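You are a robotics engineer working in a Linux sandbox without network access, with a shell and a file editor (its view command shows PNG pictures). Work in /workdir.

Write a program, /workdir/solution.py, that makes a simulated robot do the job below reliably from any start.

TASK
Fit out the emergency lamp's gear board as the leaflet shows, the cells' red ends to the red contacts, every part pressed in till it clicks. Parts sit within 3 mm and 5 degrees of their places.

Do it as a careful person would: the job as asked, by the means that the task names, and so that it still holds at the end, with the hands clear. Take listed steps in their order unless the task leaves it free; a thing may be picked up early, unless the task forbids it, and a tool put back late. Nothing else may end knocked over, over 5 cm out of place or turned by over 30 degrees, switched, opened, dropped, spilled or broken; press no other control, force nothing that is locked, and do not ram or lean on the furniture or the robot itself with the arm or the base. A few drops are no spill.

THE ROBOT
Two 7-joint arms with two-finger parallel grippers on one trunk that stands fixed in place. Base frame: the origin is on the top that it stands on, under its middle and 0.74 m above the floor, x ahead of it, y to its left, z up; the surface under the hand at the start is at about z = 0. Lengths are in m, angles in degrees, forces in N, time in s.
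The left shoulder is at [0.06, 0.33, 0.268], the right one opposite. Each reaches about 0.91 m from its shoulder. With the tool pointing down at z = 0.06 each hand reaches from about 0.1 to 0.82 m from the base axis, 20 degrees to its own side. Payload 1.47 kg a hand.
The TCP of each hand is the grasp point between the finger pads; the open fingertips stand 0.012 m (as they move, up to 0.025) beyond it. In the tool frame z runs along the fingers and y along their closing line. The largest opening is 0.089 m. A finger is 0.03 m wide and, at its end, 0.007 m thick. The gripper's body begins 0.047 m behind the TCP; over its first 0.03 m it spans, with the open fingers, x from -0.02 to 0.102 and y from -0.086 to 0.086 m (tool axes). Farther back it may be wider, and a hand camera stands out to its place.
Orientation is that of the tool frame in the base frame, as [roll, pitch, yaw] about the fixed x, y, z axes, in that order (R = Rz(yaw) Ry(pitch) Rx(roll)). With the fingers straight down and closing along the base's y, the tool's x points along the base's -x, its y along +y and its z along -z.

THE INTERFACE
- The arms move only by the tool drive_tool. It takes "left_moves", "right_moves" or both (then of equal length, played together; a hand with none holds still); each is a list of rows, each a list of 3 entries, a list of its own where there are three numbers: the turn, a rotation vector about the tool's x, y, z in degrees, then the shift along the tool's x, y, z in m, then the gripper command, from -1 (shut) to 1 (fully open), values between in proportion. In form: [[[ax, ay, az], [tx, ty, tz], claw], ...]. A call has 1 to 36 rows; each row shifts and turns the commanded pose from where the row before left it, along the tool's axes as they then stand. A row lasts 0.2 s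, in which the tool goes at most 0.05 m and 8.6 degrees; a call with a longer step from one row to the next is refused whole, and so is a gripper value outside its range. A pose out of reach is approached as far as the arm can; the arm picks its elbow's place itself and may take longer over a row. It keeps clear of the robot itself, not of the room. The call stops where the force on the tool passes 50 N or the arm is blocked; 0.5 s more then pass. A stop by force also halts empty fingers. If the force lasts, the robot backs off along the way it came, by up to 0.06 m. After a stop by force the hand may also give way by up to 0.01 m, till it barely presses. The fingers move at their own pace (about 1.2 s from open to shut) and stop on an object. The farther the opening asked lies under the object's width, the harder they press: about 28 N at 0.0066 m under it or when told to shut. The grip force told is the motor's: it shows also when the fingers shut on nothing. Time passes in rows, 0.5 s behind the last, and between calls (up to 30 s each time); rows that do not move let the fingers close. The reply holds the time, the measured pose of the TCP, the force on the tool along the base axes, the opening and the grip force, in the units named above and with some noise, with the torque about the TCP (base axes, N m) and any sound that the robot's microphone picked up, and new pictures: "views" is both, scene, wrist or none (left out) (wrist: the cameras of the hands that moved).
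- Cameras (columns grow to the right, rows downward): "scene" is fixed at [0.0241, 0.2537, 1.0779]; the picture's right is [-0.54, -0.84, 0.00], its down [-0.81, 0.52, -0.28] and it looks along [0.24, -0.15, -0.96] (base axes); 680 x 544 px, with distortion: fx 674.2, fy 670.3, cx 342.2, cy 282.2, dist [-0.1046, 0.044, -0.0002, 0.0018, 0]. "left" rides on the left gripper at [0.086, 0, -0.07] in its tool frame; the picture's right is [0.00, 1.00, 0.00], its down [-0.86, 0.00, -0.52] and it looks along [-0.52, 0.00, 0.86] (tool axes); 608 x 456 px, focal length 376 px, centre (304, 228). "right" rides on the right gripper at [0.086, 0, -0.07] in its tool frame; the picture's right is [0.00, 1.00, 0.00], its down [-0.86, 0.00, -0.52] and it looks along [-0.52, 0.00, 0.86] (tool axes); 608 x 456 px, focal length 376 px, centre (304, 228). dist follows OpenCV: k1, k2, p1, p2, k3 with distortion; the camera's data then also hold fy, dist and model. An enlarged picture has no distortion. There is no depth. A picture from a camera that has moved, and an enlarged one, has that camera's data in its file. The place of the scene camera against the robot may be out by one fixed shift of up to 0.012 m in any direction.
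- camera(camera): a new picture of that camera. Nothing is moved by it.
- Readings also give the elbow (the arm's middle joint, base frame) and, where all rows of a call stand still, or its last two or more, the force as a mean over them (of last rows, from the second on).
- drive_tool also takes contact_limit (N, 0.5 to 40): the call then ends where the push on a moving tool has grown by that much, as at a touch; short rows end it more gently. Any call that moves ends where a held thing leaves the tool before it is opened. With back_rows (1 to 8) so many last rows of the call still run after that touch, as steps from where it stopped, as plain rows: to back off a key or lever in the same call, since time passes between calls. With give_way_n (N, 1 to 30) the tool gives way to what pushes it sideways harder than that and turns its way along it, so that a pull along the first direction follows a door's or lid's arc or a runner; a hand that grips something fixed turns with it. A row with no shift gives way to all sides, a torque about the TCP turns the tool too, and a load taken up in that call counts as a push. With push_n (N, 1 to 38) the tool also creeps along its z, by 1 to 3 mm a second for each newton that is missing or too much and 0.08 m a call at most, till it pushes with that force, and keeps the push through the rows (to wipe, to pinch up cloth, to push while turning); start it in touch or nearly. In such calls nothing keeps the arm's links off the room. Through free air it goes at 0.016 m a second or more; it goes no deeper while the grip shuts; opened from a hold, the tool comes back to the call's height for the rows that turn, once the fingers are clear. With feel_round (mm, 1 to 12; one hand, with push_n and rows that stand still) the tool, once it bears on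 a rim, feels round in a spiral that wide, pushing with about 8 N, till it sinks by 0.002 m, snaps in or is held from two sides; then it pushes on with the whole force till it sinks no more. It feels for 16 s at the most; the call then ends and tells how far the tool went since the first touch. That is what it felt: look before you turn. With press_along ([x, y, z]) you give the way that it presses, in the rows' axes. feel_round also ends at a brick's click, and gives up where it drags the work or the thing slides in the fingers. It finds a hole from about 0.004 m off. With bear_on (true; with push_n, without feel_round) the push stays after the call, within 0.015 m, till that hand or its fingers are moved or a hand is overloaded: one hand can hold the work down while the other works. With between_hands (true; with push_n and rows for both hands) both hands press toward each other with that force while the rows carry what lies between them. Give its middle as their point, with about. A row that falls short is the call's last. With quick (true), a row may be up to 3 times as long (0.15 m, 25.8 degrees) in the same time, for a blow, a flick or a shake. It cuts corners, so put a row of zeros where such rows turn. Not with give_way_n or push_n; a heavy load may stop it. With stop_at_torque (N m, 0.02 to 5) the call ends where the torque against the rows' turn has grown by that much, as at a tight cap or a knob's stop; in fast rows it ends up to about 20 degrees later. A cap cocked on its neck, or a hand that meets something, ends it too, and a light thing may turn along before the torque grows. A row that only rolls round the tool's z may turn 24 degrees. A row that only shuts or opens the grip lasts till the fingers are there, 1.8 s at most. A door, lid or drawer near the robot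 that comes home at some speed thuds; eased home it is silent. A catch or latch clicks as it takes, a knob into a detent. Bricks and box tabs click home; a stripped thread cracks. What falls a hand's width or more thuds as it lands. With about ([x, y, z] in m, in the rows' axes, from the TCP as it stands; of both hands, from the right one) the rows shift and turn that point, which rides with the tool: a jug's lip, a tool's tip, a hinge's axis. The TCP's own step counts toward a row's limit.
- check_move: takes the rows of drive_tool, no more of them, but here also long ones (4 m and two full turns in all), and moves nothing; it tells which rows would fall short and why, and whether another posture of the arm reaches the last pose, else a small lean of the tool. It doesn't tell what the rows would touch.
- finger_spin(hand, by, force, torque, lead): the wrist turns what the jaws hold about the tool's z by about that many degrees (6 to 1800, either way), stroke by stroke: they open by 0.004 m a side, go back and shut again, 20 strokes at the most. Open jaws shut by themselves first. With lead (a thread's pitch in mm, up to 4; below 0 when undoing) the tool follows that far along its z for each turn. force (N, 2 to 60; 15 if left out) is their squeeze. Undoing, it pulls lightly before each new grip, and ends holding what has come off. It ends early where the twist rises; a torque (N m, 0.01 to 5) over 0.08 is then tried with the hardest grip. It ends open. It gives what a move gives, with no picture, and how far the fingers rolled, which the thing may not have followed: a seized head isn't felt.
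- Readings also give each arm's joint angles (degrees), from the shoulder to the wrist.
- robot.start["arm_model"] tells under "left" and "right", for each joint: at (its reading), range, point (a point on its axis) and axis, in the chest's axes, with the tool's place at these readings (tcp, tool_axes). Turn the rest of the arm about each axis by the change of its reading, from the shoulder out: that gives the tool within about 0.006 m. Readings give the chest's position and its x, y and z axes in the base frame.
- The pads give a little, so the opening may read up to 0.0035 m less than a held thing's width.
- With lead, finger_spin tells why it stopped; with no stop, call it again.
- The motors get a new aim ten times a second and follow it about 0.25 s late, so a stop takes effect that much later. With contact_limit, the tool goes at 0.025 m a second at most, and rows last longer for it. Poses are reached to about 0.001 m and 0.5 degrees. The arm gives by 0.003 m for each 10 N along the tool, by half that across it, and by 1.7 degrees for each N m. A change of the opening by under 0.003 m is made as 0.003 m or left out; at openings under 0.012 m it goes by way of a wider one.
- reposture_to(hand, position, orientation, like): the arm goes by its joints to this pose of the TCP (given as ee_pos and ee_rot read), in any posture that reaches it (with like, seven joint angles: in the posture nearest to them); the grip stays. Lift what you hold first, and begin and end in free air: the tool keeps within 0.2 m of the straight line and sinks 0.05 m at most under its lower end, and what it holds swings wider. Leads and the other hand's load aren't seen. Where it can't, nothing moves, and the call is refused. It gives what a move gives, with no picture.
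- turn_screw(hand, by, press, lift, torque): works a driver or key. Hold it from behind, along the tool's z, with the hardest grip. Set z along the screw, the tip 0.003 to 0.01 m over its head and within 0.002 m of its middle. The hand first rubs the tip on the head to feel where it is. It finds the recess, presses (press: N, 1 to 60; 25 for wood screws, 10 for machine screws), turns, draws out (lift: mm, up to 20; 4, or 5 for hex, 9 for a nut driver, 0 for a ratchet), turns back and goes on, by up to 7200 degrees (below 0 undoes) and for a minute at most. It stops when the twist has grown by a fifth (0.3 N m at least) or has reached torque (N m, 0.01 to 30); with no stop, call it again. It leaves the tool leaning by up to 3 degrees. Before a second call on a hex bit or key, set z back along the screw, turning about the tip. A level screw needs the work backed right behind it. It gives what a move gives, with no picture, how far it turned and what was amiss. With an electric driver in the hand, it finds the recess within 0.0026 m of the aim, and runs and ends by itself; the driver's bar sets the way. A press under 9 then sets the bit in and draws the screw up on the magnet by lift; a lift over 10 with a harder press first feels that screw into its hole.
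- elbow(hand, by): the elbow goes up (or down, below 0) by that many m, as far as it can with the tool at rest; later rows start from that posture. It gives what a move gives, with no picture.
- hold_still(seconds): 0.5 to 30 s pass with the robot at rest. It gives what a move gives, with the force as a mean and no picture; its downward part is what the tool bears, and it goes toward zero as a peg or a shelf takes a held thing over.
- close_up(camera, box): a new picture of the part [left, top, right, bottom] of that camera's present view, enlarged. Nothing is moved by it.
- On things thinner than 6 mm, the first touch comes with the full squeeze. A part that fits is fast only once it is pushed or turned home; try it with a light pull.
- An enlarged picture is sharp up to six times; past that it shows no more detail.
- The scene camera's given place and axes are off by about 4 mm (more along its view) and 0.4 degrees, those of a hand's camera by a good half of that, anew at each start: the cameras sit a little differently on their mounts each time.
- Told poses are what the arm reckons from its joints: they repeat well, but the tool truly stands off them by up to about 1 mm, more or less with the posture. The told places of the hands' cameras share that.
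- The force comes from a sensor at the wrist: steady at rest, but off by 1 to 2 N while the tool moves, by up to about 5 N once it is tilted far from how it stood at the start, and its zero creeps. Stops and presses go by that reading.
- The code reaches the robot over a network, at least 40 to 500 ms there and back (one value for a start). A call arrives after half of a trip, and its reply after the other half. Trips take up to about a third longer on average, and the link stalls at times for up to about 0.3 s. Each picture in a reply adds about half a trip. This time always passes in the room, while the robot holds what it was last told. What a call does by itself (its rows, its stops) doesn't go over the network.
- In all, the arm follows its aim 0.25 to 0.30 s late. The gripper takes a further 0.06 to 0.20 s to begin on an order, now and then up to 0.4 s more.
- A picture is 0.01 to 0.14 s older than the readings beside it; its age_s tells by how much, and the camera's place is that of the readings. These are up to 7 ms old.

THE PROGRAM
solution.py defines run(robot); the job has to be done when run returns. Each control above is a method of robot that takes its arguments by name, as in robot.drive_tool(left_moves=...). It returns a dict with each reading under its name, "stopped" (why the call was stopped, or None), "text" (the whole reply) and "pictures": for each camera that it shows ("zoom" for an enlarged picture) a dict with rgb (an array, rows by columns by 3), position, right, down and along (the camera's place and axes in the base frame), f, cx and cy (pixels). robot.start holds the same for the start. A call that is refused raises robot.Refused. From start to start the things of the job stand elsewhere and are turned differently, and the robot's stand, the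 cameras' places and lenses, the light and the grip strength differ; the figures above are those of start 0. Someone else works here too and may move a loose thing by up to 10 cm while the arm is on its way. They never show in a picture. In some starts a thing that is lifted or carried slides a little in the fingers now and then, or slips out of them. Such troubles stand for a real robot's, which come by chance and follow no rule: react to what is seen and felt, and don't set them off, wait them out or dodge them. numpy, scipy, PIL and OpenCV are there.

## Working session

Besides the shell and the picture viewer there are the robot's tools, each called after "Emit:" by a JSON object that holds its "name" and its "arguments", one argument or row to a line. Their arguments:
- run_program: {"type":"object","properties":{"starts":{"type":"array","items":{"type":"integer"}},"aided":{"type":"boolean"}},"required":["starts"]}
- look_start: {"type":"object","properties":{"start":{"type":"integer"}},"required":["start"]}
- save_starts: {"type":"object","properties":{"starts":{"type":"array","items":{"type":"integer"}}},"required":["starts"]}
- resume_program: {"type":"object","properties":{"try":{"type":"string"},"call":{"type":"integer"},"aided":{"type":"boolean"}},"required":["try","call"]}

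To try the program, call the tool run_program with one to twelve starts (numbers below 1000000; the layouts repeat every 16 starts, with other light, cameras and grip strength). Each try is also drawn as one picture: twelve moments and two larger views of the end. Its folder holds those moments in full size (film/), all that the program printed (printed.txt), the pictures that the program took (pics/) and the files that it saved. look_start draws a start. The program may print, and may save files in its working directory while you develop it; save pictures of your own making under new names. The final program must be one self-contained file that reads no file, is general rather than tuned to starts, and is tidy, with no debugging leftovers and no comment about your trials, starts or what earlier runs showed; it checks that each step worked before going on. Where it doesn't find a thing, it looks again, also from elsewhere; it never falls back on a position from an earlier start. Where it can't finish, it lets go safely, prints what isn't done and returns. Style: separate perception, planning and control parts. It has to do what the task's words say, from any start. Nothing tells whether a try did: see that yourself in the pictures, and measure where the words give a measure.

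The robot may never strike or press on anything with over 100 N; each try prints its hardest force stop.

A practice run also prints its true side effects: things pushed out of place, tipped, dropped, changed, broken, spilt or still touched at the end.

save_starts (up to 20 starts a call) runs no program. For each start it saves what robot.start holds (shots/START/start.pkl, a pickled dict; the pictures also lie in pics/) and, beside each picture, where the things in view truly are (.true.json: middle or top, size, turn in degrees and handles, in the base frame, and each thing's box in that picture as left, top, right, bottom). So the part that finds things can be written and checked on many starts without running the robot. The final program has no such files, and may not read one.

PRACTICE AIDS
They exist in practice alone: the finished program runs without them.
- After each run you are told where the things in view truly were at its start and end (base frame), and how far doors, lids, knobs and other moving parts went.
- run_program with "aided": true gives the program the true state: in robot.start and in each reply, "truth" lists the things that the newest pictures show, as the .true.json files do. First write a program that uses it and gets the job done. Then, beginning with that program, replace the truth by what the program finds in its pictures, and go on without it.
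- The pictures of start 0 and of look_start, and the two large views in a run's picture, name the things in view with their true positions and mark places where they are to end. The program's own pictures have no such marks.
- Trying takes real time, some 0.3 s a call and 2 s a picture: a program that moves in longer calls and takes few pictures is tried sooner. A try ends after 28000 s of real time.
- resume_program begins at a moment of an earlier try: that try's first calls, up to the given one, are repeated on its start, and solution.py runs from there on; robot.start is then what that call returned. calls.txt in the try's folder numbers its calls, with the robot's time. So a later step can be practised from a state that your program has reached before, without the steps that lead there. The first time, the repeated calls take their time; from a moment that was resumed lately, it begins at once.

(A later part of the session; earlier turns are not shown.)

```bash
cd /workdir && cat src/30_perception*
```

```text
# =============================================================================
# Perception: pictures, fitting shapes to them, and finding things
# =============================================================================

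CAMERA_MOUNT = shift(0.086, 0.0, -0.07) @ turn("y", -31.1 * DEG) @ turn("z", 90 * DEG)
USUAL_FLOOR = 3 * MM  # between the table's top and the floors of tray and rack
LEAST_TRUST = 0.4


def filled_patches(mask, least):
    """The convex outlines of the mask's patches that have at least so many pixels."""
    filled = np.zeros(mask.shape, np.uint8)
    for contour in cv2.findContours(mask.astype(np.uint8), cv2.RETR_EXTERNAL, cv2.CHAIN_APPROX_SIMPLE)[0]:
        if cv2.contourArea(contour) > least:
            cv2.fillConvexPoly(filled, cv2.convexHull(contour), 1)
    return filled > 0


def colour_masks(image):
    """For each named colour, the pixels that may show it. The tray throws blue light on what stands in it."""
    hue, saturation, value = np.moveaxis(cv2.cvtColor(image / 255, cv2.COLOR_RGB2HSV), -1, 0)

    def tinted(low, high, least):
        return ((hue - low) % 360 < high - low) & (saturation > least) & (value > 0.06)

    green, blue = tinted(100, 195, 0.22), tinted(195, 242, 0.35)
    tray, neutral = filled_patches(blue, 4000), saturation < 0.27
    table_level, tray_level = (np.median(value[mask] if mask.any() else value) for mask in (green & ~tray, blue))
    level = np.where(tray, 0.5 * tray_level, table_level)
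    return {
        "purple": tinted(243, 305, 0.22), "red": tinted(-50, 15, 0.38), "orange": tinted(15, 35, 0.45),
        "yellow": tinted(35, 64, 0.3), "green": green, "blue": blue, "mint": tinted(100, 140, 0.25) | (green & tray),
        "white": neutral & (value > 1.15 * level), "grey": neutral & (value > 0.3 * level),
        "black": neutral | (value < np.where(tray, 1.1, 0.65) * level),
    }


class View:
    """A hand camera's picture, the pose of the tool as it was taken, and which pixels are free to sight."""

    def __init__(self, picture, tcp, mount):
        axes = np.transpose([picture[axis] for axis in ("right", "down", "along")])
        self.tool = make_pose(Rotation.from_matrix(axes @ CAMERA_MOUNT[:3, :3].T), tcp)
        self.remount(mount)
        self.focal, self.centre = picture["f"], np.array([picture["cx"], picture["cy"]]) - 0.5
        self.image = cv2.GaussianBlur(picture["rgb"].astype(np.float32), (0, 0), 0.7)
        self.masks = colour_masks(self.image)
        self.free = np.ones(self.image.shape[:2], bool)

    def remount(self, mount):
        self.pose = self.tool @ mount
        self.eye = place_of(self.pose)

    def depth(self, points):
        return (points - self.eye) @ self.pose[:3, 2]

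    def project(self, points):
        local = (points - self.eye) @ self.pose[:3, :3]
        return self.centre + self.focal * local[..., :2] / np.maximum(local[..., 2:], 0.005)

    def on_level(self, pixels, height):
        """Where the rays of these pixels meet a level plane."""
        rays = (pixels - self.centre) / self.focal @ self.pose[:3, :2].T + self.pose[:3, 2]
        return self.eye + rays * ((height - self.eye[2]) / np.minimum(rays[..., 2], -0.01))[..., None]

    def read(self, mask, pixels):
        """The mask's value at the pixels; outside the picture it is false."""
        limit = np.array(mask.shape[::-1]) - 1
        inside = ((pixels > 1) & (pixels < limit - 1)).all(-1)
        index = np.rint(np.clip(pixels, 0, limit)).astype(int)
        return mask[index[..., 1], index[..., 0]] & inside

    def shows(self, points):
        return self.read(self.free, self.project(points))

    def share_shown(self, thing):
        """The share of the thing that lies in the free part of the picture."""
        return self.shows(apply(thing.pose, thing.kind.shape.spots[:, 0])).mean()

    def outline(self, solids, pose, margin=2):
        """The pixels that the solids cover."""
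        mask = np.zeros(self.free.shape, np.uint8)
        for solid in solids:
            corners = apply(pose, solid.corners)
            if self.depth(corners).min() > 0.005:
                cv2.fillConvexPoly(mask, cv2.convexHull(np.rint(self.project(corners)).astype(np.int32)), 1)
        return cv2.dilate(mask, np.ones((2 * margin + 1,) * 2, np.uint8)) > 0

    def block_where(self, hidden):
        """Blocks the pixels whose point just over the table is hidden, as the given function tells."""
        height, width = self.free.shape
        grid = np.stack(np.meshgrid(np.arange(1.5, width, 4), np.arange(1.5, height, 4)), -1)
        mask = hidden(self.eye, self.on_level(grid, 0.015).reshape(-1, 3)).reshape(grid.shape[:2])
        self.free &= cv2.resize(mask.astype(np.uint8), (width, height), interpolation=cv2.INTER_NEAREST) == 0


@dataclass(eq=False)
class Thing:
    """Something of a known kind at a pose; trust tells how well pictures bore it out, from 0 to 1."""
    kind: Kind
    pose: np.ndarray
    trust: float = 0.0

    @property
    def place(self):
        return place_of(self.pose)

    def distance(self, points):
        return self.kind.shape.distance(apply(inverse(self.pose), points))

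    def overlaps(self, other):
        return min(self.distance(other.place), other.distance(self.place)) < 3 * MM


def upright_over(goal, thing):
    """The goal, turned so that the thing gets there with the least turning."""
    kind = thing.kind
    if kind.round_about is None:
        return min(goal @ kind.alike, key=lambda pose: gap_between(pose, thing.pose)[1])
    least, _ = Rotation.align_vectors(goal[:3, kind.round_about], thing.pose[:3, kind.round_about])
    return make_pose(least * Rotation.from_matrix(thing.pose[:3, :3]), place_of(goal))


def on_silhouette(edges, eye):
    """Which edge samples lie between a face turned to the eye and one turned away."""
    sight = eye[..., None, :] - edges[:, 0]
    return ((sight * edges[:, 2]).sum(-1) > 0) != ((sight * edges[:, 3]).sum(-1) > 0)


def visible_edges(view, shape, pose, others):
    """Indices of the shape's edge samples that should show as a change of colour."""
    eye = apply(inverse(pose), view.eye)
    points = apply(pose, shape.edges[:, 0])
    broad = shape.edge_breadths > 2.5 * view.depth(points) / view.focal
    index = np.flatnonzero(on_silhouette(shape.edges, eye) & view.shows(points) & broad)
    beside = shape.edges[index, 0] + 0.6 * MM * shape.edge_outward[index]
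    entries = np.array([solid.entry(eye, beside) for solid in shape.solids])
    entries[shape.edge_owner[index], np.arange(len(index))] = np.inf
    behind = np.array([solid.colour for solid in shape.solids])[entries.argmin(0)]
    lead = (1 - entries.min(0)) * norm(beside - eye)
    index = index[np.isinf(lead) | ((lead < 1.5 * MM) & (behind != shape.edge_colours[index]))]
    for other in others:
        into = inverse(other.pose)
        eye, ends = apply(into, view.eye), apply(into, points[index])
        in_line = norm(np.cross(eye, unit(ends - eye))) < other.kind.shape.radius + 1 * MM
        if in_line.any():
            entries = np.array([solid.entry(eye, ends, inset=-0.7 * MM) for solid in other.kind.shape.bodies])
            index = index[entries.min(0) > 1]
    return index


def find_edges(view, shape, pose, index, reach):
    """Searches across each edge sample, so many metres either way, for where its piece's colour ends.

    Gives the points, the outward directions in the picture, the pixels found and which of them are sound.
    """
    edges = shape.edges[index]
    points = apply(pose, edges[:, 0])
    pixels = view.project(points)
    along = unit(view.project(apply(pose, edges[:, 0] + 1e-4 * edges[:, 1])) - pixels)
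    outward = view.project(apply(pose, edges[:, 0] + 1e-4 * shape.edge_outward[index])) - pixels
    across = along[:, ::-1] * [-1, 1]
    across *= np.sign((across * outward).sum(-1))[:, None]

    span = max(reach * view.focal / np.median(view.depth(points)), 2.0)
    offsets = np.arange(-np.ceil(span) - 1.5, np.ceil(span) + 1.6, 0.5)
    line = pixels[:, None] + offsets[:, None] * across[:, None]
    profile = sum(cv2.remap(view.image, (line + side * along[:, None]).astype(np.float32), None, cv2.INTER_LINEAR,
                            borderMode=cv2.BORDER_REPLICATE) for side in (-1, 0, 1)) / 3

    shade, darkening = shape.edge_shades[index, None], shape.edge_darkenings[index, None]
    brightness = (profile * shade).sum(-1)
    level = 130 * norm(profile - brightness[..., None] * shade) / (norm(profile) + 35) - darkening * brightness

    rise = ndimage.maximum_filter1d(level[:, 3:] - level[:, :-3], 5)[:, 1:-1]
    offsets = (offsets[3:] + offsets[:-3])[1:-1] / 2
    change = norm(profile[:, 3:] - profile[:, :-3])
    peaks = (change[:, 1:-1] >= change[:, 2:]) & (change[:, 1:-1] >= change[:, :-2])
    blends_in = shape.edge_colours[index, None] == TRAY_COLOUR
    rise = peaks * (rise + change[:, 1:-1] * np.where(blends_in, 0.7, 0.1 * (rise > 0)))
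    rows, best = np.arange(len(index)), np.argmax(rise * np.exp(-0.5 * (offsets / (0.8 * span)) ** 2), 1)
    before, peak, after = (change[rows, best + k] for k in range(3))
    fine = np.clip(0.25 * (before - after) / np.minimum(before - 2 * peak + after, -1e-6), -0.5, 0.5)
    found = pixels + (offsets[best] + fine)[:, None] * across
    return points, across, found, (rise[rows, best] > 4) & view.read(view.free, found)


def edge_misfit(view, shape, pose, index, reach):
    """For each edge sample: how far off the picture's edge lies, the doubt in that, and its rate with the pose."""
    points, across, found, sound = find_edges(view, shape, pose, index, reach)
    pixel = view.depth(points) / view.focal
    misfit = np.where(sound, ((found - view.project(points)) * across).sum(-1) * pixel, np.inf)
    sideways = across @ view.pose[:3, :2].T
    normal = sideways - (((points - view.eye) * sideways).sum(-1) / view.depth(points))[:, None] * view.pose[:3, 2]
    faces = shape.edges[index, 2:]
    sight = unit(apply(inverse(pose), view.eye) - shape.edges[index, 0])
    sliver = ((faces * sight[:, None]).sum(-1) * (norm(faces) > 2.5 * MM)).max(1).clip(min=0)
    doubt = np.hypot(0.4 * pixel, 0.12 * MM) + 0.6 * sliver * (sliver < 1 * MM + 2 * pixel)
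    return misfit, doubt, np.c_[normal, np.cross(points - place_of(pose), normal)]


def agreement(view, thing, others=()):
    """The share of the thing's edges that the picture bears out."""
    shape = thing.kind.shape
    index = visible_edges(view, shape, thing.pose, others)
    if len(index) < 10:
        return 0.0
    misfit, doubt, _ = edge_misfit(view, shape, thing.pose, index, 1 * MM)
    borne_out = np.abs(misfit) < 3 * doubt
    excused = ~borne_out & (shape.edge_colours[index] == TRAY_COLOUR)
    return borne_out.sum() / max(len(index) - excused.sum() / 2, 20)


def fit(views, thing, leeway, reach, others=(), axes=np.eye(3)):
    """The thing with its pose fitted to the edges in the views.

    Leeway is the doubt in the given pose, along and about the axes; reach is how far edges are sought at first.
    """
    shape, pose, frame = thing.kind.shape, thing.pose.copy(), np.kron(np.eye(2), axes)
    for stage, span in enumerate(np.geomspace(reach, 0.7 * MM, 7)):
        if stage % 3 == 0:
            seen = [(view, visible_edges(view, shape, pose, others)) for view in views]
        rows = [edge_misfit(view, shape, pose, index, span) for view, index in seen if len(index)]
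        if not rows:
            break
        misfit, doubt, rate = (np.concatenate(column) for column in zip(*rows))
        misfit, doubt, rate = (column[np.isfinite(misfit)] for column in (misfit, doubt, rate @ frame))
        drift = np.r_[place_of(pose) - thing.place,
                      Rotation.from_matrix(pose[:3, :3] @ thing.pose[:3, :3].T).as_rotvec()] @ frame
        step = np.zeros(6)
        for _ in range(4):
            scale = np.maximum(doubt, 0.25 * span)
            weight = 1 / (scale ** 2 + (misfit - rate @ step) ** 2) / 8
            hold = 1 / (np.square(leeway) + (drift + step) ** 2 / 6)
            step = np.linalg.solve(rate.T * weight @ rate + np.diag(hold), rate.T * weight @ misfit - hold * drift)
        step = frame @ step
        pose = make_pose(Rotation.from_rotvec(step[3:]) * Rotation.from_matrix(pose[:3, :3]), place_of(pose) + step[:3])
    fitted = Thing(thing.kind, pose)
    fitted.trust = agreement(views[-1], fitted, others)
    return fitted


def leeway(sideways, upward, tilt, spin):
    return np.array([sideways * MM, sideways * MM, upward * MM, tilt * DEG, tilt * DEG, spin * DEG])


def resting_leeway(kind):
    """The doubt in a rough pose; a cell may lie aslant on the rack's pegs."""
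    return leeway(5, 0.3, 0.3, 10) if kind.is_board else leeway(5, 3, 6 if kind is CELL else 2, 10)


def calibrated_mount(views, board):
    """The camera's true place on the tool, from views of the board from several sides."""
    board = replace(board, pose=shift(*board.place[:2]) @ turn("z", heading_of(board.pose)))
    in_camera = [inverse(view.pose) @ fit([view], board, leeway(4, 4, 1, 1), 4 * MM).pose for view in views]

    def errors(values):
        mount = CAMERA_MOUNT @ step_pose(values[:6])
        into_board = inverse(board.pose @ step_pose(values[6:]))
        misses = [pose_step(into_board @ view.tool @ mount @ seen) / leeway(0.4, 0.5, 0.15, 0.1)
                  for view, seen in zip(views, in_camera)]
        return np.concatenate(misses + [values / np.r_[leeway(2.5, 2.5, 0.3, 0.3), leeway(20, 0.2, 0.1, 10)]])

    return CAMERA_MOUNT @ step_pose(least_squares(errors, np.zeros(12), x_scale=MM, loss="soft_l1").x[:6])


def load_in(view, load):
    """The held part, in the tool frame, as the view shows it. If it has slid, it is sought farther afield."""
    doubt = np.array([1.5 * MM, 0.4 * MM, 1.0 * MM, 0.5 * DEG, 2 * DEG, 0.5 * DEG])

    def tried(along, down, pitch):
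        guess = replace(load, pose=view.tool @ shift(along * MM, 0, 0.02 + down * MM) @ turn("y", pitch * DEG) @ shift(z=-0.02) @ load.pose)
        return fit([view], guess, doubt, 2.5 * MM, axes=view.tool[:3, :3])

    seen = tried(0, 0, 0)
    note("load", round(seen.trust, 2), diff(np.eye(4), inverse(view.tool) @ seen.pose @ inverse(load.pose)))
    if seen.trust < 0.8:
        slid = max(itertools.starmap(tried, itertools.product((-5, 0, 5), (0, 5), (-12, 0, 12))), key=lambda thing: thing.trust)
        seen = slid if slid.trust > max(seen.trust + 0.15, 0.65) else seen
        note("slid?", round(slid.trust, 2), diff(np.eye(4), inverse(view.tool) @ slid.pose @ inverse(load.pose)))
    return replace(seen, pose=inverse(view.tool) @ seen.pose) if seen.trust > 0.55 else load


def between_pads(seen, planned):
    """A part's pose in the tool frame once the pads have centred and squared it."""
    pitch = Rotation.from_matrix(seen[:3, :3] @ planned[:3, :3].T).as_rotvec()[1]
    pose = turn("y", pitch) @ planned
    pose[:3, 3] = seen[0, 3], 0.0, seen[2, 3]
    return pose


def facing_areas(view, spots, poses):
    """For each pose and spot, the cosine under which the view sees it; zero if turned away."""
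    sight = unit(apply(inverse(poses), view.eye)[:, None] - spots[:, 0])
    return np.maximum((sight * spots[:, 1]).sum(-1), 0)


def colour_match(view, kind, poses, masks):
    """For each pose: how far the picture has the kind's colours inside its outline, and others round it."""
    shape = kind.shape
    every = max(len(shape.spots) // 800, 1)
    spots, colours = shape.spots[::every], shape.spot_colours[::every]
    pixels = view.project(apply(poses, spots[:, 0]))
    facing = facing_areas(view, spots, poses)
    areas = facing * view.read(view.free, pixels)
    score, total = 0.0, 1e-9
    for colour in set(colours) & set(masks):
        own = colours == colour
        area = areas[:, own].sum(1) + 1e-9
        score += (areas[:, own] * view.read(masks[colour], pixels[:, own])).sum(1) / np.sqrt(area)
        total += np.sqrt(area)
    score *= np.minimum(areas.sum(1) / facing.sum(1) / 0.6, 1) / total
    body = shape.solids[0].colour
    if body in (TRAY_COLOUR, "black") or kind.is_board:
        return score
    index = np.flatnonzero(shape.edge_owner == 0)[::3]
    edges = shape.edges[index]
    ring = view.project(apply(poses, edges[:, 0] + 3 * MM * shape.edge_outward[index]))
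    counted = on_silhouette(edges, apply(inverse(poses), view.eye)) & view.read(view.free, ring)
    return score * (1 - (counted & view.read(masks[body], ring)).sum(1) / np.maximum(counted.sum(1), 1))


def guess_poses(view, kind, rest, colour, centre, area):
    """Poses at all headings that put the kind's patch of this colour on a blob of about its size."""
    shape = kind.shape
    count, floor = (72, 0.0) if kind.is_board else (24, USUAL_FLOOR)
    poses = turn("z", circle(count)) @ rest
    poses[:, :3, 3] = view.on_level(centre, floor + shape.size[2] / 2)
    poses[:, 2, 3] = floor - apply(rest, shape.corners)[:, 2].min() * (not kind.is_board)
    black_tops = (shape.spot_colours == "black") & (shape.spots[:, 1] @ rest[2, :3] > 0.9)
    spots = shape.spots[(shape.spot_colours == colour) | (black_tops & (colour == "grey"))]
    facing = facing_areas(view, spots, poses) + 1e-9
    middle = (apply(poses, spots[:, 0]) * facing[..., None]).sum(1) / facing.sum(1)[:, None]
    poses[:, :3, 3] += view.on_level(np.tile(centre, (count, 1)), middle[:, 2]) - middle
    ratio = area * (view.depth(middle) / view.focal) ** 2 / (facing.sum(1) * shape.spot_area)
    return poses[(ratio > 0.35) & (ratio < 3.5)]


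def best_guess(view, kind, poses, masks):
    """The pose that matches the colours best, improved by a short random search."""
    random = np.random.default_rng(0)
    scores = colour_match(view, kind, poses, masks)
    for spread in (1.0, 0.6, 0.3):
        if scores.max() < 0.3:
            break
        best = poses[scores.argmax()]
        x, y, spin = random.normal(size=(3, 40)) * spread * [[4 * MM], [4 * MM], [min(3 * MM / kind.shape.radius, 0.15)]]
        poses = shift(best[0, 3] + x, best[1, 3] + y) @ turn("z", spin) @ shift(-best[0, 3], -best[1, 3]) @ best
        poses[0] = best
        scores = colour_match(view, kind, poses, masks)
    return poses[scores.argmax()], scores.max()


def blobs(mask):
    """Middle and area of each patch in a mask."""
    closed = cv2.morphologyEx(mask.astype(np.uint8), cv2.MORPH_CLOSE, np.ones((3, 3), np.uint8))
    _, _, stats, centres = cv2.connectedComponentsWithStats(closed)
    return [(centre, area) for centre, area in zip(centres[1:], stats[1:, cv2.CC_STAT_AREA]) if area >= 20]


def judged(view, thing, masks):
    """The thing with its trust lowered by as much as its colours fail to show."""
    return replace(thing, trust=thing.trust * colour_match(view, thing.kind, thing.pose[None], masks)[0])


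def explain_blob(view, kind, rest, colour, centre, area, masks, others):
    """The ways in which a thing of this kind, resting in this way, accounts for a blob."""
    poses = guess_poses(view, kind, rest, colour, centre, area)
    pose, match = best_guess(view, kind, poses, masks) if len(poses) else (None, 0)
    if match < 0.5:
        return []
    nearly_square = kind.round_about is None and kind.shape.size[0] < 1.3 * kind.shape.size[1]
    poses = [pose, pose @ turn("z", np.pi / 2)] if nearly_square else [pose]
    return [judged(view, fit([view], Thing(kind, pose), resting_leeway(kind), 3 * MM, others), masks) for pose in poses]


def detect(view, kinds, others=(), expected=(), wanted=lambda place: True, tipped=()):
    """The things of these kinds in a view, apart from the others that are known to be there.

    Expected things are tried where they were last seen. The tipped kinds are also sought on their sides.
    """
    unexplained, found = view.free.copy(), []
    for other in others:
        unexplained &= ~view.outline(other.kind.shape.solids[2 * other.kind.is_board:], other.pose)
    candidates = [judged(view, fit([view], thing, resting_leeway(thing.kind), 3 * MM, others), view.masks)
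                  for thing in expected]
    while kinds:
        masks = {colour: mask & unexplained for colour, mask in view.masks.items()}
        seeds = {colour: blobs(masks[colour]) for kind in kinds for colour in kind.seeds}
        for kind in kinds:
            for rest, colour in itertools.product(kind.rests if kind in tipped else kind.rests[:1], kind.seeds):
                for centre, area in seeds[colour]:
                    if wanted(view.on_level(centre, 0.015)):
                        candidates += explain_blob(view, kind, rest, colour, centre, area, masks, others)
        known = len(found)
        for thing in sorted(candidates, key=lambda thing: -thing.trust):
            if thing.trust > LEAST_TRUST and not any(thing.overlaps(other) for other in found):
                found.append(thing)
                unexplained &= ~view.outline(thing.kind.shape.solids, thing.pose)
        # Cells that touch make one blob, so what is left of it is tried again.
        kinds, candidates = {thing.kind for thing in found[known:]} & {CELL}, []
    return found
```

```bash
cd /workdir && cat src/35_bench* src/40_robot*
```

```text
# =============================================================================
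# Perception: what is known of the bench
# =============================================================================

MAP_STEP, MAP_CORNER = 5 * MM, np.array([-0.1, -0.8])
MAP = np.stack(np.meshgrid(np.arange(200), np.arange(340), 0, indexing="ij"), -1)[:, :, 0] * MAP_STEP
MAP[..., :2] += MAP_CORNER
WORK_AREA = np.array([[-0.03, -0.62], [0.66, 0.72]])
SEARCH_GRID = MAP[::5, ::5].reshape(-1, 3)
SHARP_RANGE = 0.42  # the farthest distance at which small parts can be told apart

# Until the leaflet has been seen, all the room in which it may stand is kept clear.
LEAFLET_ZONE = Solid(apply(shift(0.44), LEAFLET.corners * [1.3, 1.7, 1]))


def map_values(grid, points):
    index = np.rint((points[..., :2] - MAP_CORNER) / MAP_STEP).astype(int).clip(0, np.array(grid.shape) - 1)
    return grid[index[..., 0], index[..., 1]]


def nearness(place, spread):
    """For each point of the search grid, 1 at the place, falling off round it."""
    return np.exp(-norm((SEARCH_GRID - place) / spread) ** 2)


def large_patches(mask, least):
    _, labels, stats, _ = cv2.connectedComponentsWithStats(mask.astype(np.uint8), connectivity=4)
    return mask & (stats[:, cv2.CC_STAT_AREA] > least)[labels]


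def behind_balls(balls, eye, points):
    """Which points have a ball between them and the eye."""
    rays, centres = unit(points - eye), balls[:, :3] - eye
    along = (rays @ centres.T).clip(0, norm(points - eye)[:, None])
    return (norm(centres) ** 2 - 2 * along * (rays @ centres.T) + along ** 2 < balls[:, 3] ** 2).any(1)


def locate_leaflet(table, pale):
    """The leaflet, if the maps show a pale strip of its width with table before and beside it."""
    def strip(depths, sides):
        return np.array([[x, y * LEAFLET_HALF_WIDTH, 0] for x in depths for y in sides])

    across, ends = np.linspace(-0.975, 0.975, 14), (0.01, 0.025, 0.04)
    x, y, heading = np.meshgrid(np.arange(0.38, 0.6, MAP_STEP), np.arange(-0.25, 0.25, MAP_STEP), np.arange(-10, 11, 2))
    poses = shift(x.ravel(), y.ravel()) @ turn("z", heading.ravel() * DEG)
    inside = map_values(pale & ~table, apply(poses, strip((0.006, 0.025), across))).mean(1)
    poses, inside = poses[inside > 0.7], inside[inside > 0.7]
    before, left, right = (map_values(table, apply(poses, points)).mean(1)
                           for points in (strip([-0.005], across), strip(ends, [1.03]), strip(ends, [-1.03])))
    scores = (4 * inside + 2 * before + left + right) * (before > 0.4) * (left > 0.3) * (right > 0.3)
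    return LEAFLET.moved(poses[scores.argmax()]) if scores.any() else None


class Bench:
    """The board, the loose parts, the leaflet and the walls, as the views so far have shown them."""

    def __init__(self):
        self.steps_done = 0
        self.board, self.loose, self.leaflet = None, [], LEAFLET_ZONE
        self.astray = set()                              # kinds of which one may lie on its side
        self.walls = np.array([0.65, 0.50])              # the room is free at least up to this x and y
        self.table, self.pale, self.bare = np.zeros((3, *MAP.shape[:2]), bool)
        self.unsearched = np.ones(len(SEARCH_GRID))

    @property
    def leaflet_seen(self):
        return self.leaflet is not LEAFLET_ZONE

    def parts(self, kind):
        return [thing for thing in self.loose if thing.kind is kind]

    def may_lie_at(self, points):
        """Where a thing can lie at all."""
        inside = ((points[..., :2] > WORK_AREA[0]) & (points[..., :2] < WORK_AREA[1])).all(-1)
        return inside & (self.leaflet.distance(points + [0, 0, 0.02]) > 0)

    def things_besides(self, *things):
        return [other for other in [self.board] + self.loose if other and other not in things]

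    def lies_in(self, seat, thing):
        """Whether a part lies so in its seat that a push takes it home."""
        home = upright_over(self.board.pose @ seat.pose, thing)
        offset = thing.place - place_of(home)
        return norm(offset[:2]) < 2 * MM and offset[2] < seat.kind.guided_from and gap_between(home, thing.pose)[1] < 5 * DEG

    def take_in(self, view, robot_balls, busy_with=()):
        """Brings everything up to date with a whole picture; while a part is in work, only the board."""
        view.block_where(lambda eye, points: behind_balls(robot_balls, eye, points))
        if not self.leaflet_seen:
            self._chart(view)
            self.leaflet = locate_leaflet(self.table, self.pale) or LEAFLET_ZONE
        view.block_where(lambda eye, points: self.leaflet.entry(eye, points, inset=-6 * MM) < 1)
        self._chart(view)
        self._track_board(view, busy_with)
        if not busy_with:
            self._track_parts(view)
            self._mark_searched(view)

    def _chart(self, view):
        pixels, near = view.project(MAP), norm(MAP - view.eye) < 0.6
        green, tray = (view.read(large_patches(view.masks[colour] & view.free, 12000), pixels) & near
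                       for colour in ("green", TRAY_COLOUR))
        self.bare = np.where(view.read(view.free, pixels) & near, green, self.bare)
        self.table |= green | tray
        self.pale |= view.read(view.masks["white"] & view.free, pixels) & near
        for axis in (0, 1):
            spanned = np.flatnonzero(self.table.sum(1 - axis) > 20)
            self.walls[axis] = np.max(MAP_CORNER[axis] + spanned * MAP_STEP, initial=self.walls[axis])

    def _track_board(self, view, others):
        if self.board:
            if view.share_shown(self.board) < (0.15 if others else 0.4):
                return
            board = fit([view], self.board, leeway(2, 0.3, 0.2, 1), 4 * MM, others)
            if board.trust > 0.65:
                self.board = board
                return
            note("board lost", round(board.trust, 2), view.share_shown(self.board))
            self.search_again(self.board.place)
        found = detect(view, (board_after(self.steps_done),), others, wanted=self.may_lie_at)
        self.board = found[0] if found and found[0].trust > 0.5 else None
        if self.board:
            self.loose = [thing for thing in self.loose if self.board.distance(thing.place) > 25 * MM]

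    def _track_parts(self, view):
        def well_shown(thing):
            return view.share_shown(thing) > 0.9 and view.depth(thing.place) < SHARP_RANGE

        board = [self.board] if self.board else []
        kinds = [kind for kind in KINDS if any(seat.kind is kind for seat in SEATS[self.steps_done:])]
        expected = [thing for thing in self.loose if well_shown(thing)]
        for thing in expected:
            thing.trust /= 2
        for thing in detect(view, kinds, board, expected, self.may_lie_at, self.astray):
            rivals = [other for other in self.loose + board if thing.overlaps(other)]
            if not rivals or well_shown(thing) and self.board not in rivals:
                self.loose = [other for other in self.loose if other not in rivals] + [thing]
        self.loose = [thing for thing in self.loose if thing.trust > 0.3 and self.may_lie_at(thing.place)]

    def _mark_searched(self, view):
        pixels, near = view.project(SEARCH_GRID), view.depth(SEARCH_GRID) < SHARP_RANGE
        inner = cv2.erode(view.free.astype(np.uint8), np.ones((41, 41), np.uint8), borderValue=0) > 0
        self.unsearched[view.read(np.ones_like(view.free), pixels) & near] *= 0.6
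        self.unsearched[view.read(inner, pixels) & near] *= 0.05

    def worth_searching(self):
        return self.unsearched * self.may_lie_at(SEARCH_GRID) * (SEARCH_GRID[:, :2] < self.walls + 0.1).all(1)

    def search_again(self, place):
        """Makes the whole bench worth another look, most of all round this place."""
        self.unsearched = 0.3 + 5 * nearness(place, 0.13)

    def give_up(self, thing):
        """Notes that a part is no longer where it was."""
        self.loose = [other for other in self.loose if other is not thing]
        self.astray.add(thing.kind)
        self.search_again(thing.place)

    def note_step_done(self):
        self.steps_done += 1
        self.board = replace(self.board, kind=board_after(self.steps_done))

    def is_clear(self, points, gap, ignored=()):
        """Whether all the points keep this far from the things on the bench."""
        return all(norm(points - thing.place).min() > gap + thing.kind.shape.radius or thing.distance(points).min() > gap
                   for thing in self.things_besides(*ignored))

    def free_spots(self, radius):
        """A few places with bare table all round them, those in easy reach of both arms first."""
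        room = ndimage.distance_transform_edt(self.bare, MAP_STEP)
        spots = SEARCH_GRID[(map_values(room, SEARCH_GRID) > radius) & (np.abs(SEARCH_GRID[:, 0] - 0.3) < 0.17)]
        spots = [spot for spot in spots if self.may_lie_at(spot) and self.is_clear(spot[None] + [0, 0, 5 * MM], radius)]
        chosen = []
        for spot in sorted(spots, key=lambda spot: norm(spot - [0.35, 0, 0]) - 2 * min(map_values(room, spot), 0.09)):
            if len(chosen) < 4 and all(norm(spot - other) > 0.07 for other in chosen):
                chosen.append(spot)
        return chosen


# =============================================================================
# Planning: the arms, the room, and the ways through it
# =============================================================================

SIDES = ("left", "right")
POINTING_DOWN = turn("x", np.pi)
UPPER_ARM = np.array([0.0525, 0.0, 0.293])
FOREARM = np.array([-0.0775, 0.0, 0.3425])
WRIST = np.array([-0.076, 0.0, 0.2473])

# Capsules round the right arm's links as (link, one end, other end, radius); link 7 is the tool.
LINK_CAPSULES = [
    (0, (0, 0, -0.268), (0, 0, -0.06), 0.048),
    (0, (0, 0, -0.31), (0, 0, -0.31), 0.082),
    (1, (0, -0.008, 0), (0, 0.03, 0), 0.050),
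    (2, (0, 0.075, 0), (0, 0.075, 0.09), 0.048),
    (2, (0, 0.06, 0.11), (0, 0, 0.16), 0.046),
    (3, (0, 0, 0.19), (0.0525, 0, 0.293), 0.048),
    (4, (0, -0.07, 0), (-0.0775, -0.06, 0.07), 0.047),
    (4, (-0.0775, -0.03, 0.08), (-0.0775, 0, 0.16), 0.044),
    (5, (0, -0.01, -0.15), (0, -0.07, -0.09), 0.040),
    (5, (0, -0.07, -0.05), (0, -0.06, 0), 0.040),
    (6, (0, -0.02, 0), (-0.076, 0, 0), 0.042),
    (6, (-0.076, 0, -0.02), (-0.076, 0, 0.08), 0.044),
    (7, (0, -0.012, -0.115), (0, 0.012, -0.115), 0.042),
    (7, (0, -0.025, -0.075), (0, 0.025, -0.075), 0.028),
    (7, (0.045, 0, -0.10), (0.086, 0, -0.075), 0.021),
]
TRUNK_CAPSULES = [
    ((0, 0, 0.0), (0, 0, 0.035), 0.054),
    ((0.048, 0.015, 0.068), (-0.11, 0.015, 0.068), 0.020),
    ((0.048, -0.015, 0.068), (-0.11, -0.015, 0.068), 0.020),
    ((0, 0, 0.08), (-0.20, 0, 0.80), 0.028),
]
TRUNK_BALLS = np.vstack([capsule_balls(*capsule) for capsule in TRUNK_CAPSULES])
HAND_BALLS = np.vstack([capsule_balls(*capsule) for link, *capsule in LINK_CAPSULES if link == 7])
FINGER_WIDTH = 31 * MM


def tip_reach(opening):
    """How far the fingertips stand beyond the TCP; they swing forward as they shut."""
    return np.sqrt(0.055 ** 2 - (opening / 2 - 0.009) ** 2) - 0.030


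def finger_solids(opening):
    """The fingers in the tool frame: plate, backing, knuckle and link of each."""
    tip, inner = tip_reach(opening) / MM, opening / 2 / MM
    return [block(0, side * (inner + (near + far) / 2), width, far - near, tip - top, tip - bottom)
            for side in (-1, 1)
            for width, near, far, bottom, top in ((31, 0, 7, 0, 38), (17, 7, 13, 8, 38), (29, 2, 19, 38, 70),
                                                  (18, 19, 48, 48, 85))]


def finger_balls(opening):
    tip, inner = tip_reach(opening), opening / 2
    return np.array([[0, side * (inner + out), tip - up, radius] for side in (-1, 1)
                     for out, up, radius in ((0.003, 0.014, 0.016), (0.008, 0.038, 0.017), (0.020, 0.068, 0.023))])


def hand_pose(position, heading, lean=0.0):
    """A tool pointing down, its camera on the heading's side; a positive lean lifts the camera."""
    return shift(*position) @ turn("z", heading) @ POINTING_DOWN @ turn("y", lean)


class Chain:
    """Kinematics and outline of one arm. The left arm mirrors the right one."""

    def __init__(self, side, start):
        model = start["arm_model"][side]
        self.mirror = np.sign(model["axis"][0][2])
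        self.signs = np.array([self.mirror, 1] * 3 + [self.mirror])
        self.shoulder = np.add(model["point"][0], start["chest position"])
        self.limits = np.array(model["range"]) * DEG
        balls = [(link, ball * [1, self.mirror, 1, 1])
                 for link, *capsule in LINK_CAPSULES for ball in capsule_balls(*capsule)]
        self.ball_links = np.array([link for link, _ in balls])
        self.link_balls = np.array([ball for _, ball in balls])

    def frames(self, joints):
        """The frames of the foot, the six links and the tool, for one posture or many."""
        a = np.moveaxis(np.asarray(joints) * self.signs, -1, 0)
        steps = [turn("z", a[0]), turn("y", a[1]), turn("z", a[2]), shift(*UPPER_ARM) @ turn("y", a[3]),
                 shift(*FOREARM) @ turn("z", a[4]), turn("y", a[5]), shift(*WRIST) @ turn("z", a[6] + np.pi)]
        foot = np.broadcast_to(shift(*self.shoulder), steps[0].shape)
        return np.stack(list(itertools.accumulate(steps, np.matmul, initial=foot)), -3)

    def tool(self, joints):
        return self.frames(joints)[..., 7, :, :]

    def balls(self, joints, extra):
        """Centres, radii and link numbers of the outline, with extra balls given in the tool frame."""
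        balls, links = np.vstack([self.link_balls, extra]), np.r_[self.ball_links, np.full(len(extra), 7)]
        frames = self.frames(joints)[..., links, :3, :]
        return np.einsum("...kij,kj->...ki", frames[..., :3], balls[:, :3]) + frames[..., 3], balls[:, 3], links

    def allows(self, joints):
        """Which postures keep off the joints' stops and have the elbow up."""
        margins = np.array([7, 7, 7, 1.7, 7, 7, 12]) * DEG
        within = ((joints > self.limits[:, 0] + margins) & (joints < self.limits[:, 1] - margins)).all(1)
        return within & (np.abs(joints[:, [0, 2, 4]]) < np.array([140, 110, 70]) * DEG).all(1) & (joints[:, 5] > -40 * DEG)

    def followed(self, joints, pose):
        """The postures that these become as the tool goes to a pose nearby, and which of them get there."""
        for _ in range(4):
            frames = self.frames(joints)[:, 1:]
            axes = np.where(np.arange(7)[:, None] % 2, frames[..., :3, 1], frames[..., :3, 2]) * self.signs[:, None]
            rates = np.concatenate([np.cross(axes, place_of(frames[:, 6:]) - place_of(frames)), axes], -1)
            misses = np.c_[place_of(pose) - place_of(frames[:, 6]),
                           Rotation.from_matrix(pose[:3, :3] @ np.swapaxes(frames[:, 6, :3, :3], 1, 2)).as_rotvec()]
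            joints = joints + (rates @ np.linalg.solve(np.swapaxes(rates, 1, 2) @ rates + 1e-5 * np.eye(6), misses[..., None]))[..., 0]
        return joints, self.allows(joints) & (norm(misses) < 2 * MM)

    def postures(self, pose):
        """The elbow-up postures that reach a pose, sampled along the last joint."""
        a7 = np.arange(-174, 175, 2) * DEG
        wrist = pose @ turn("z", -np.pi - a7) @ shift(*-WRIST)
        span = place_of(wrist) - self.shoulder
        upper, fore = norm(UPPER_ARM), norm(FOREARM)
        bend = (norm(span) ** 2 - upper ** 2 - fore ** 2) / (2 * upper * fore)
        a4 = (np.arccos(np.clip(bend, -1, 1)) + np.arctan2(UPPER_ARM[0], UPPER_ARM[2])
              - np.arctan2(FOREARM[0], FOREARM[2]))
        from_elbow = apply(turn("y", -a4), UPPER_ARM) + FOREARM
        from_wrist = np.einsum("nji,nj->ni", wrist[:, :3, :3], span)
        square = from_elbow[:, 0] ** 2 - from_wrist[:, 1] ** 2
        across = np.sign(from_elbow[:, 0]) * np.sqrt(np.maximum(square, 0))
        found = []
        for reach in (across, -across):
            a6 = wrap(np.arctan2(reach, from_elbow[:, 2]) - np.arctan2(from_wrist[:, 0], from_wrist[:, 2]))
            a5 = wrap(np.arctan2(0, from_elbow[:, 0]) - np.arctan2(from_wrist[:, 1], reach))
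            rest = wrist @ turn("y", -a6) @ turn("z", -a5) @ turn("y", -a4)
            for way in (1, -1):
                a1 = np.arctan2(way * rest[:, 1, 2], way * rest[:, 0, 2])
                a2 = way * np.arccos(np.clip(rest[:, 2, 2], -1, 1))
                a3 = np.arctan2(way * rest[:, 2, 1], -way * rest[:, 2, 0])
                joints = np.stack([a1, a2, a3, a4, a5, a6, a7], 1) * self.signs
                found.append(joints[(np.abs(bend) < 0.98) & (square > 0)])
        joints = np.vstack(found)
        return joints[self.allows(joints)]
```

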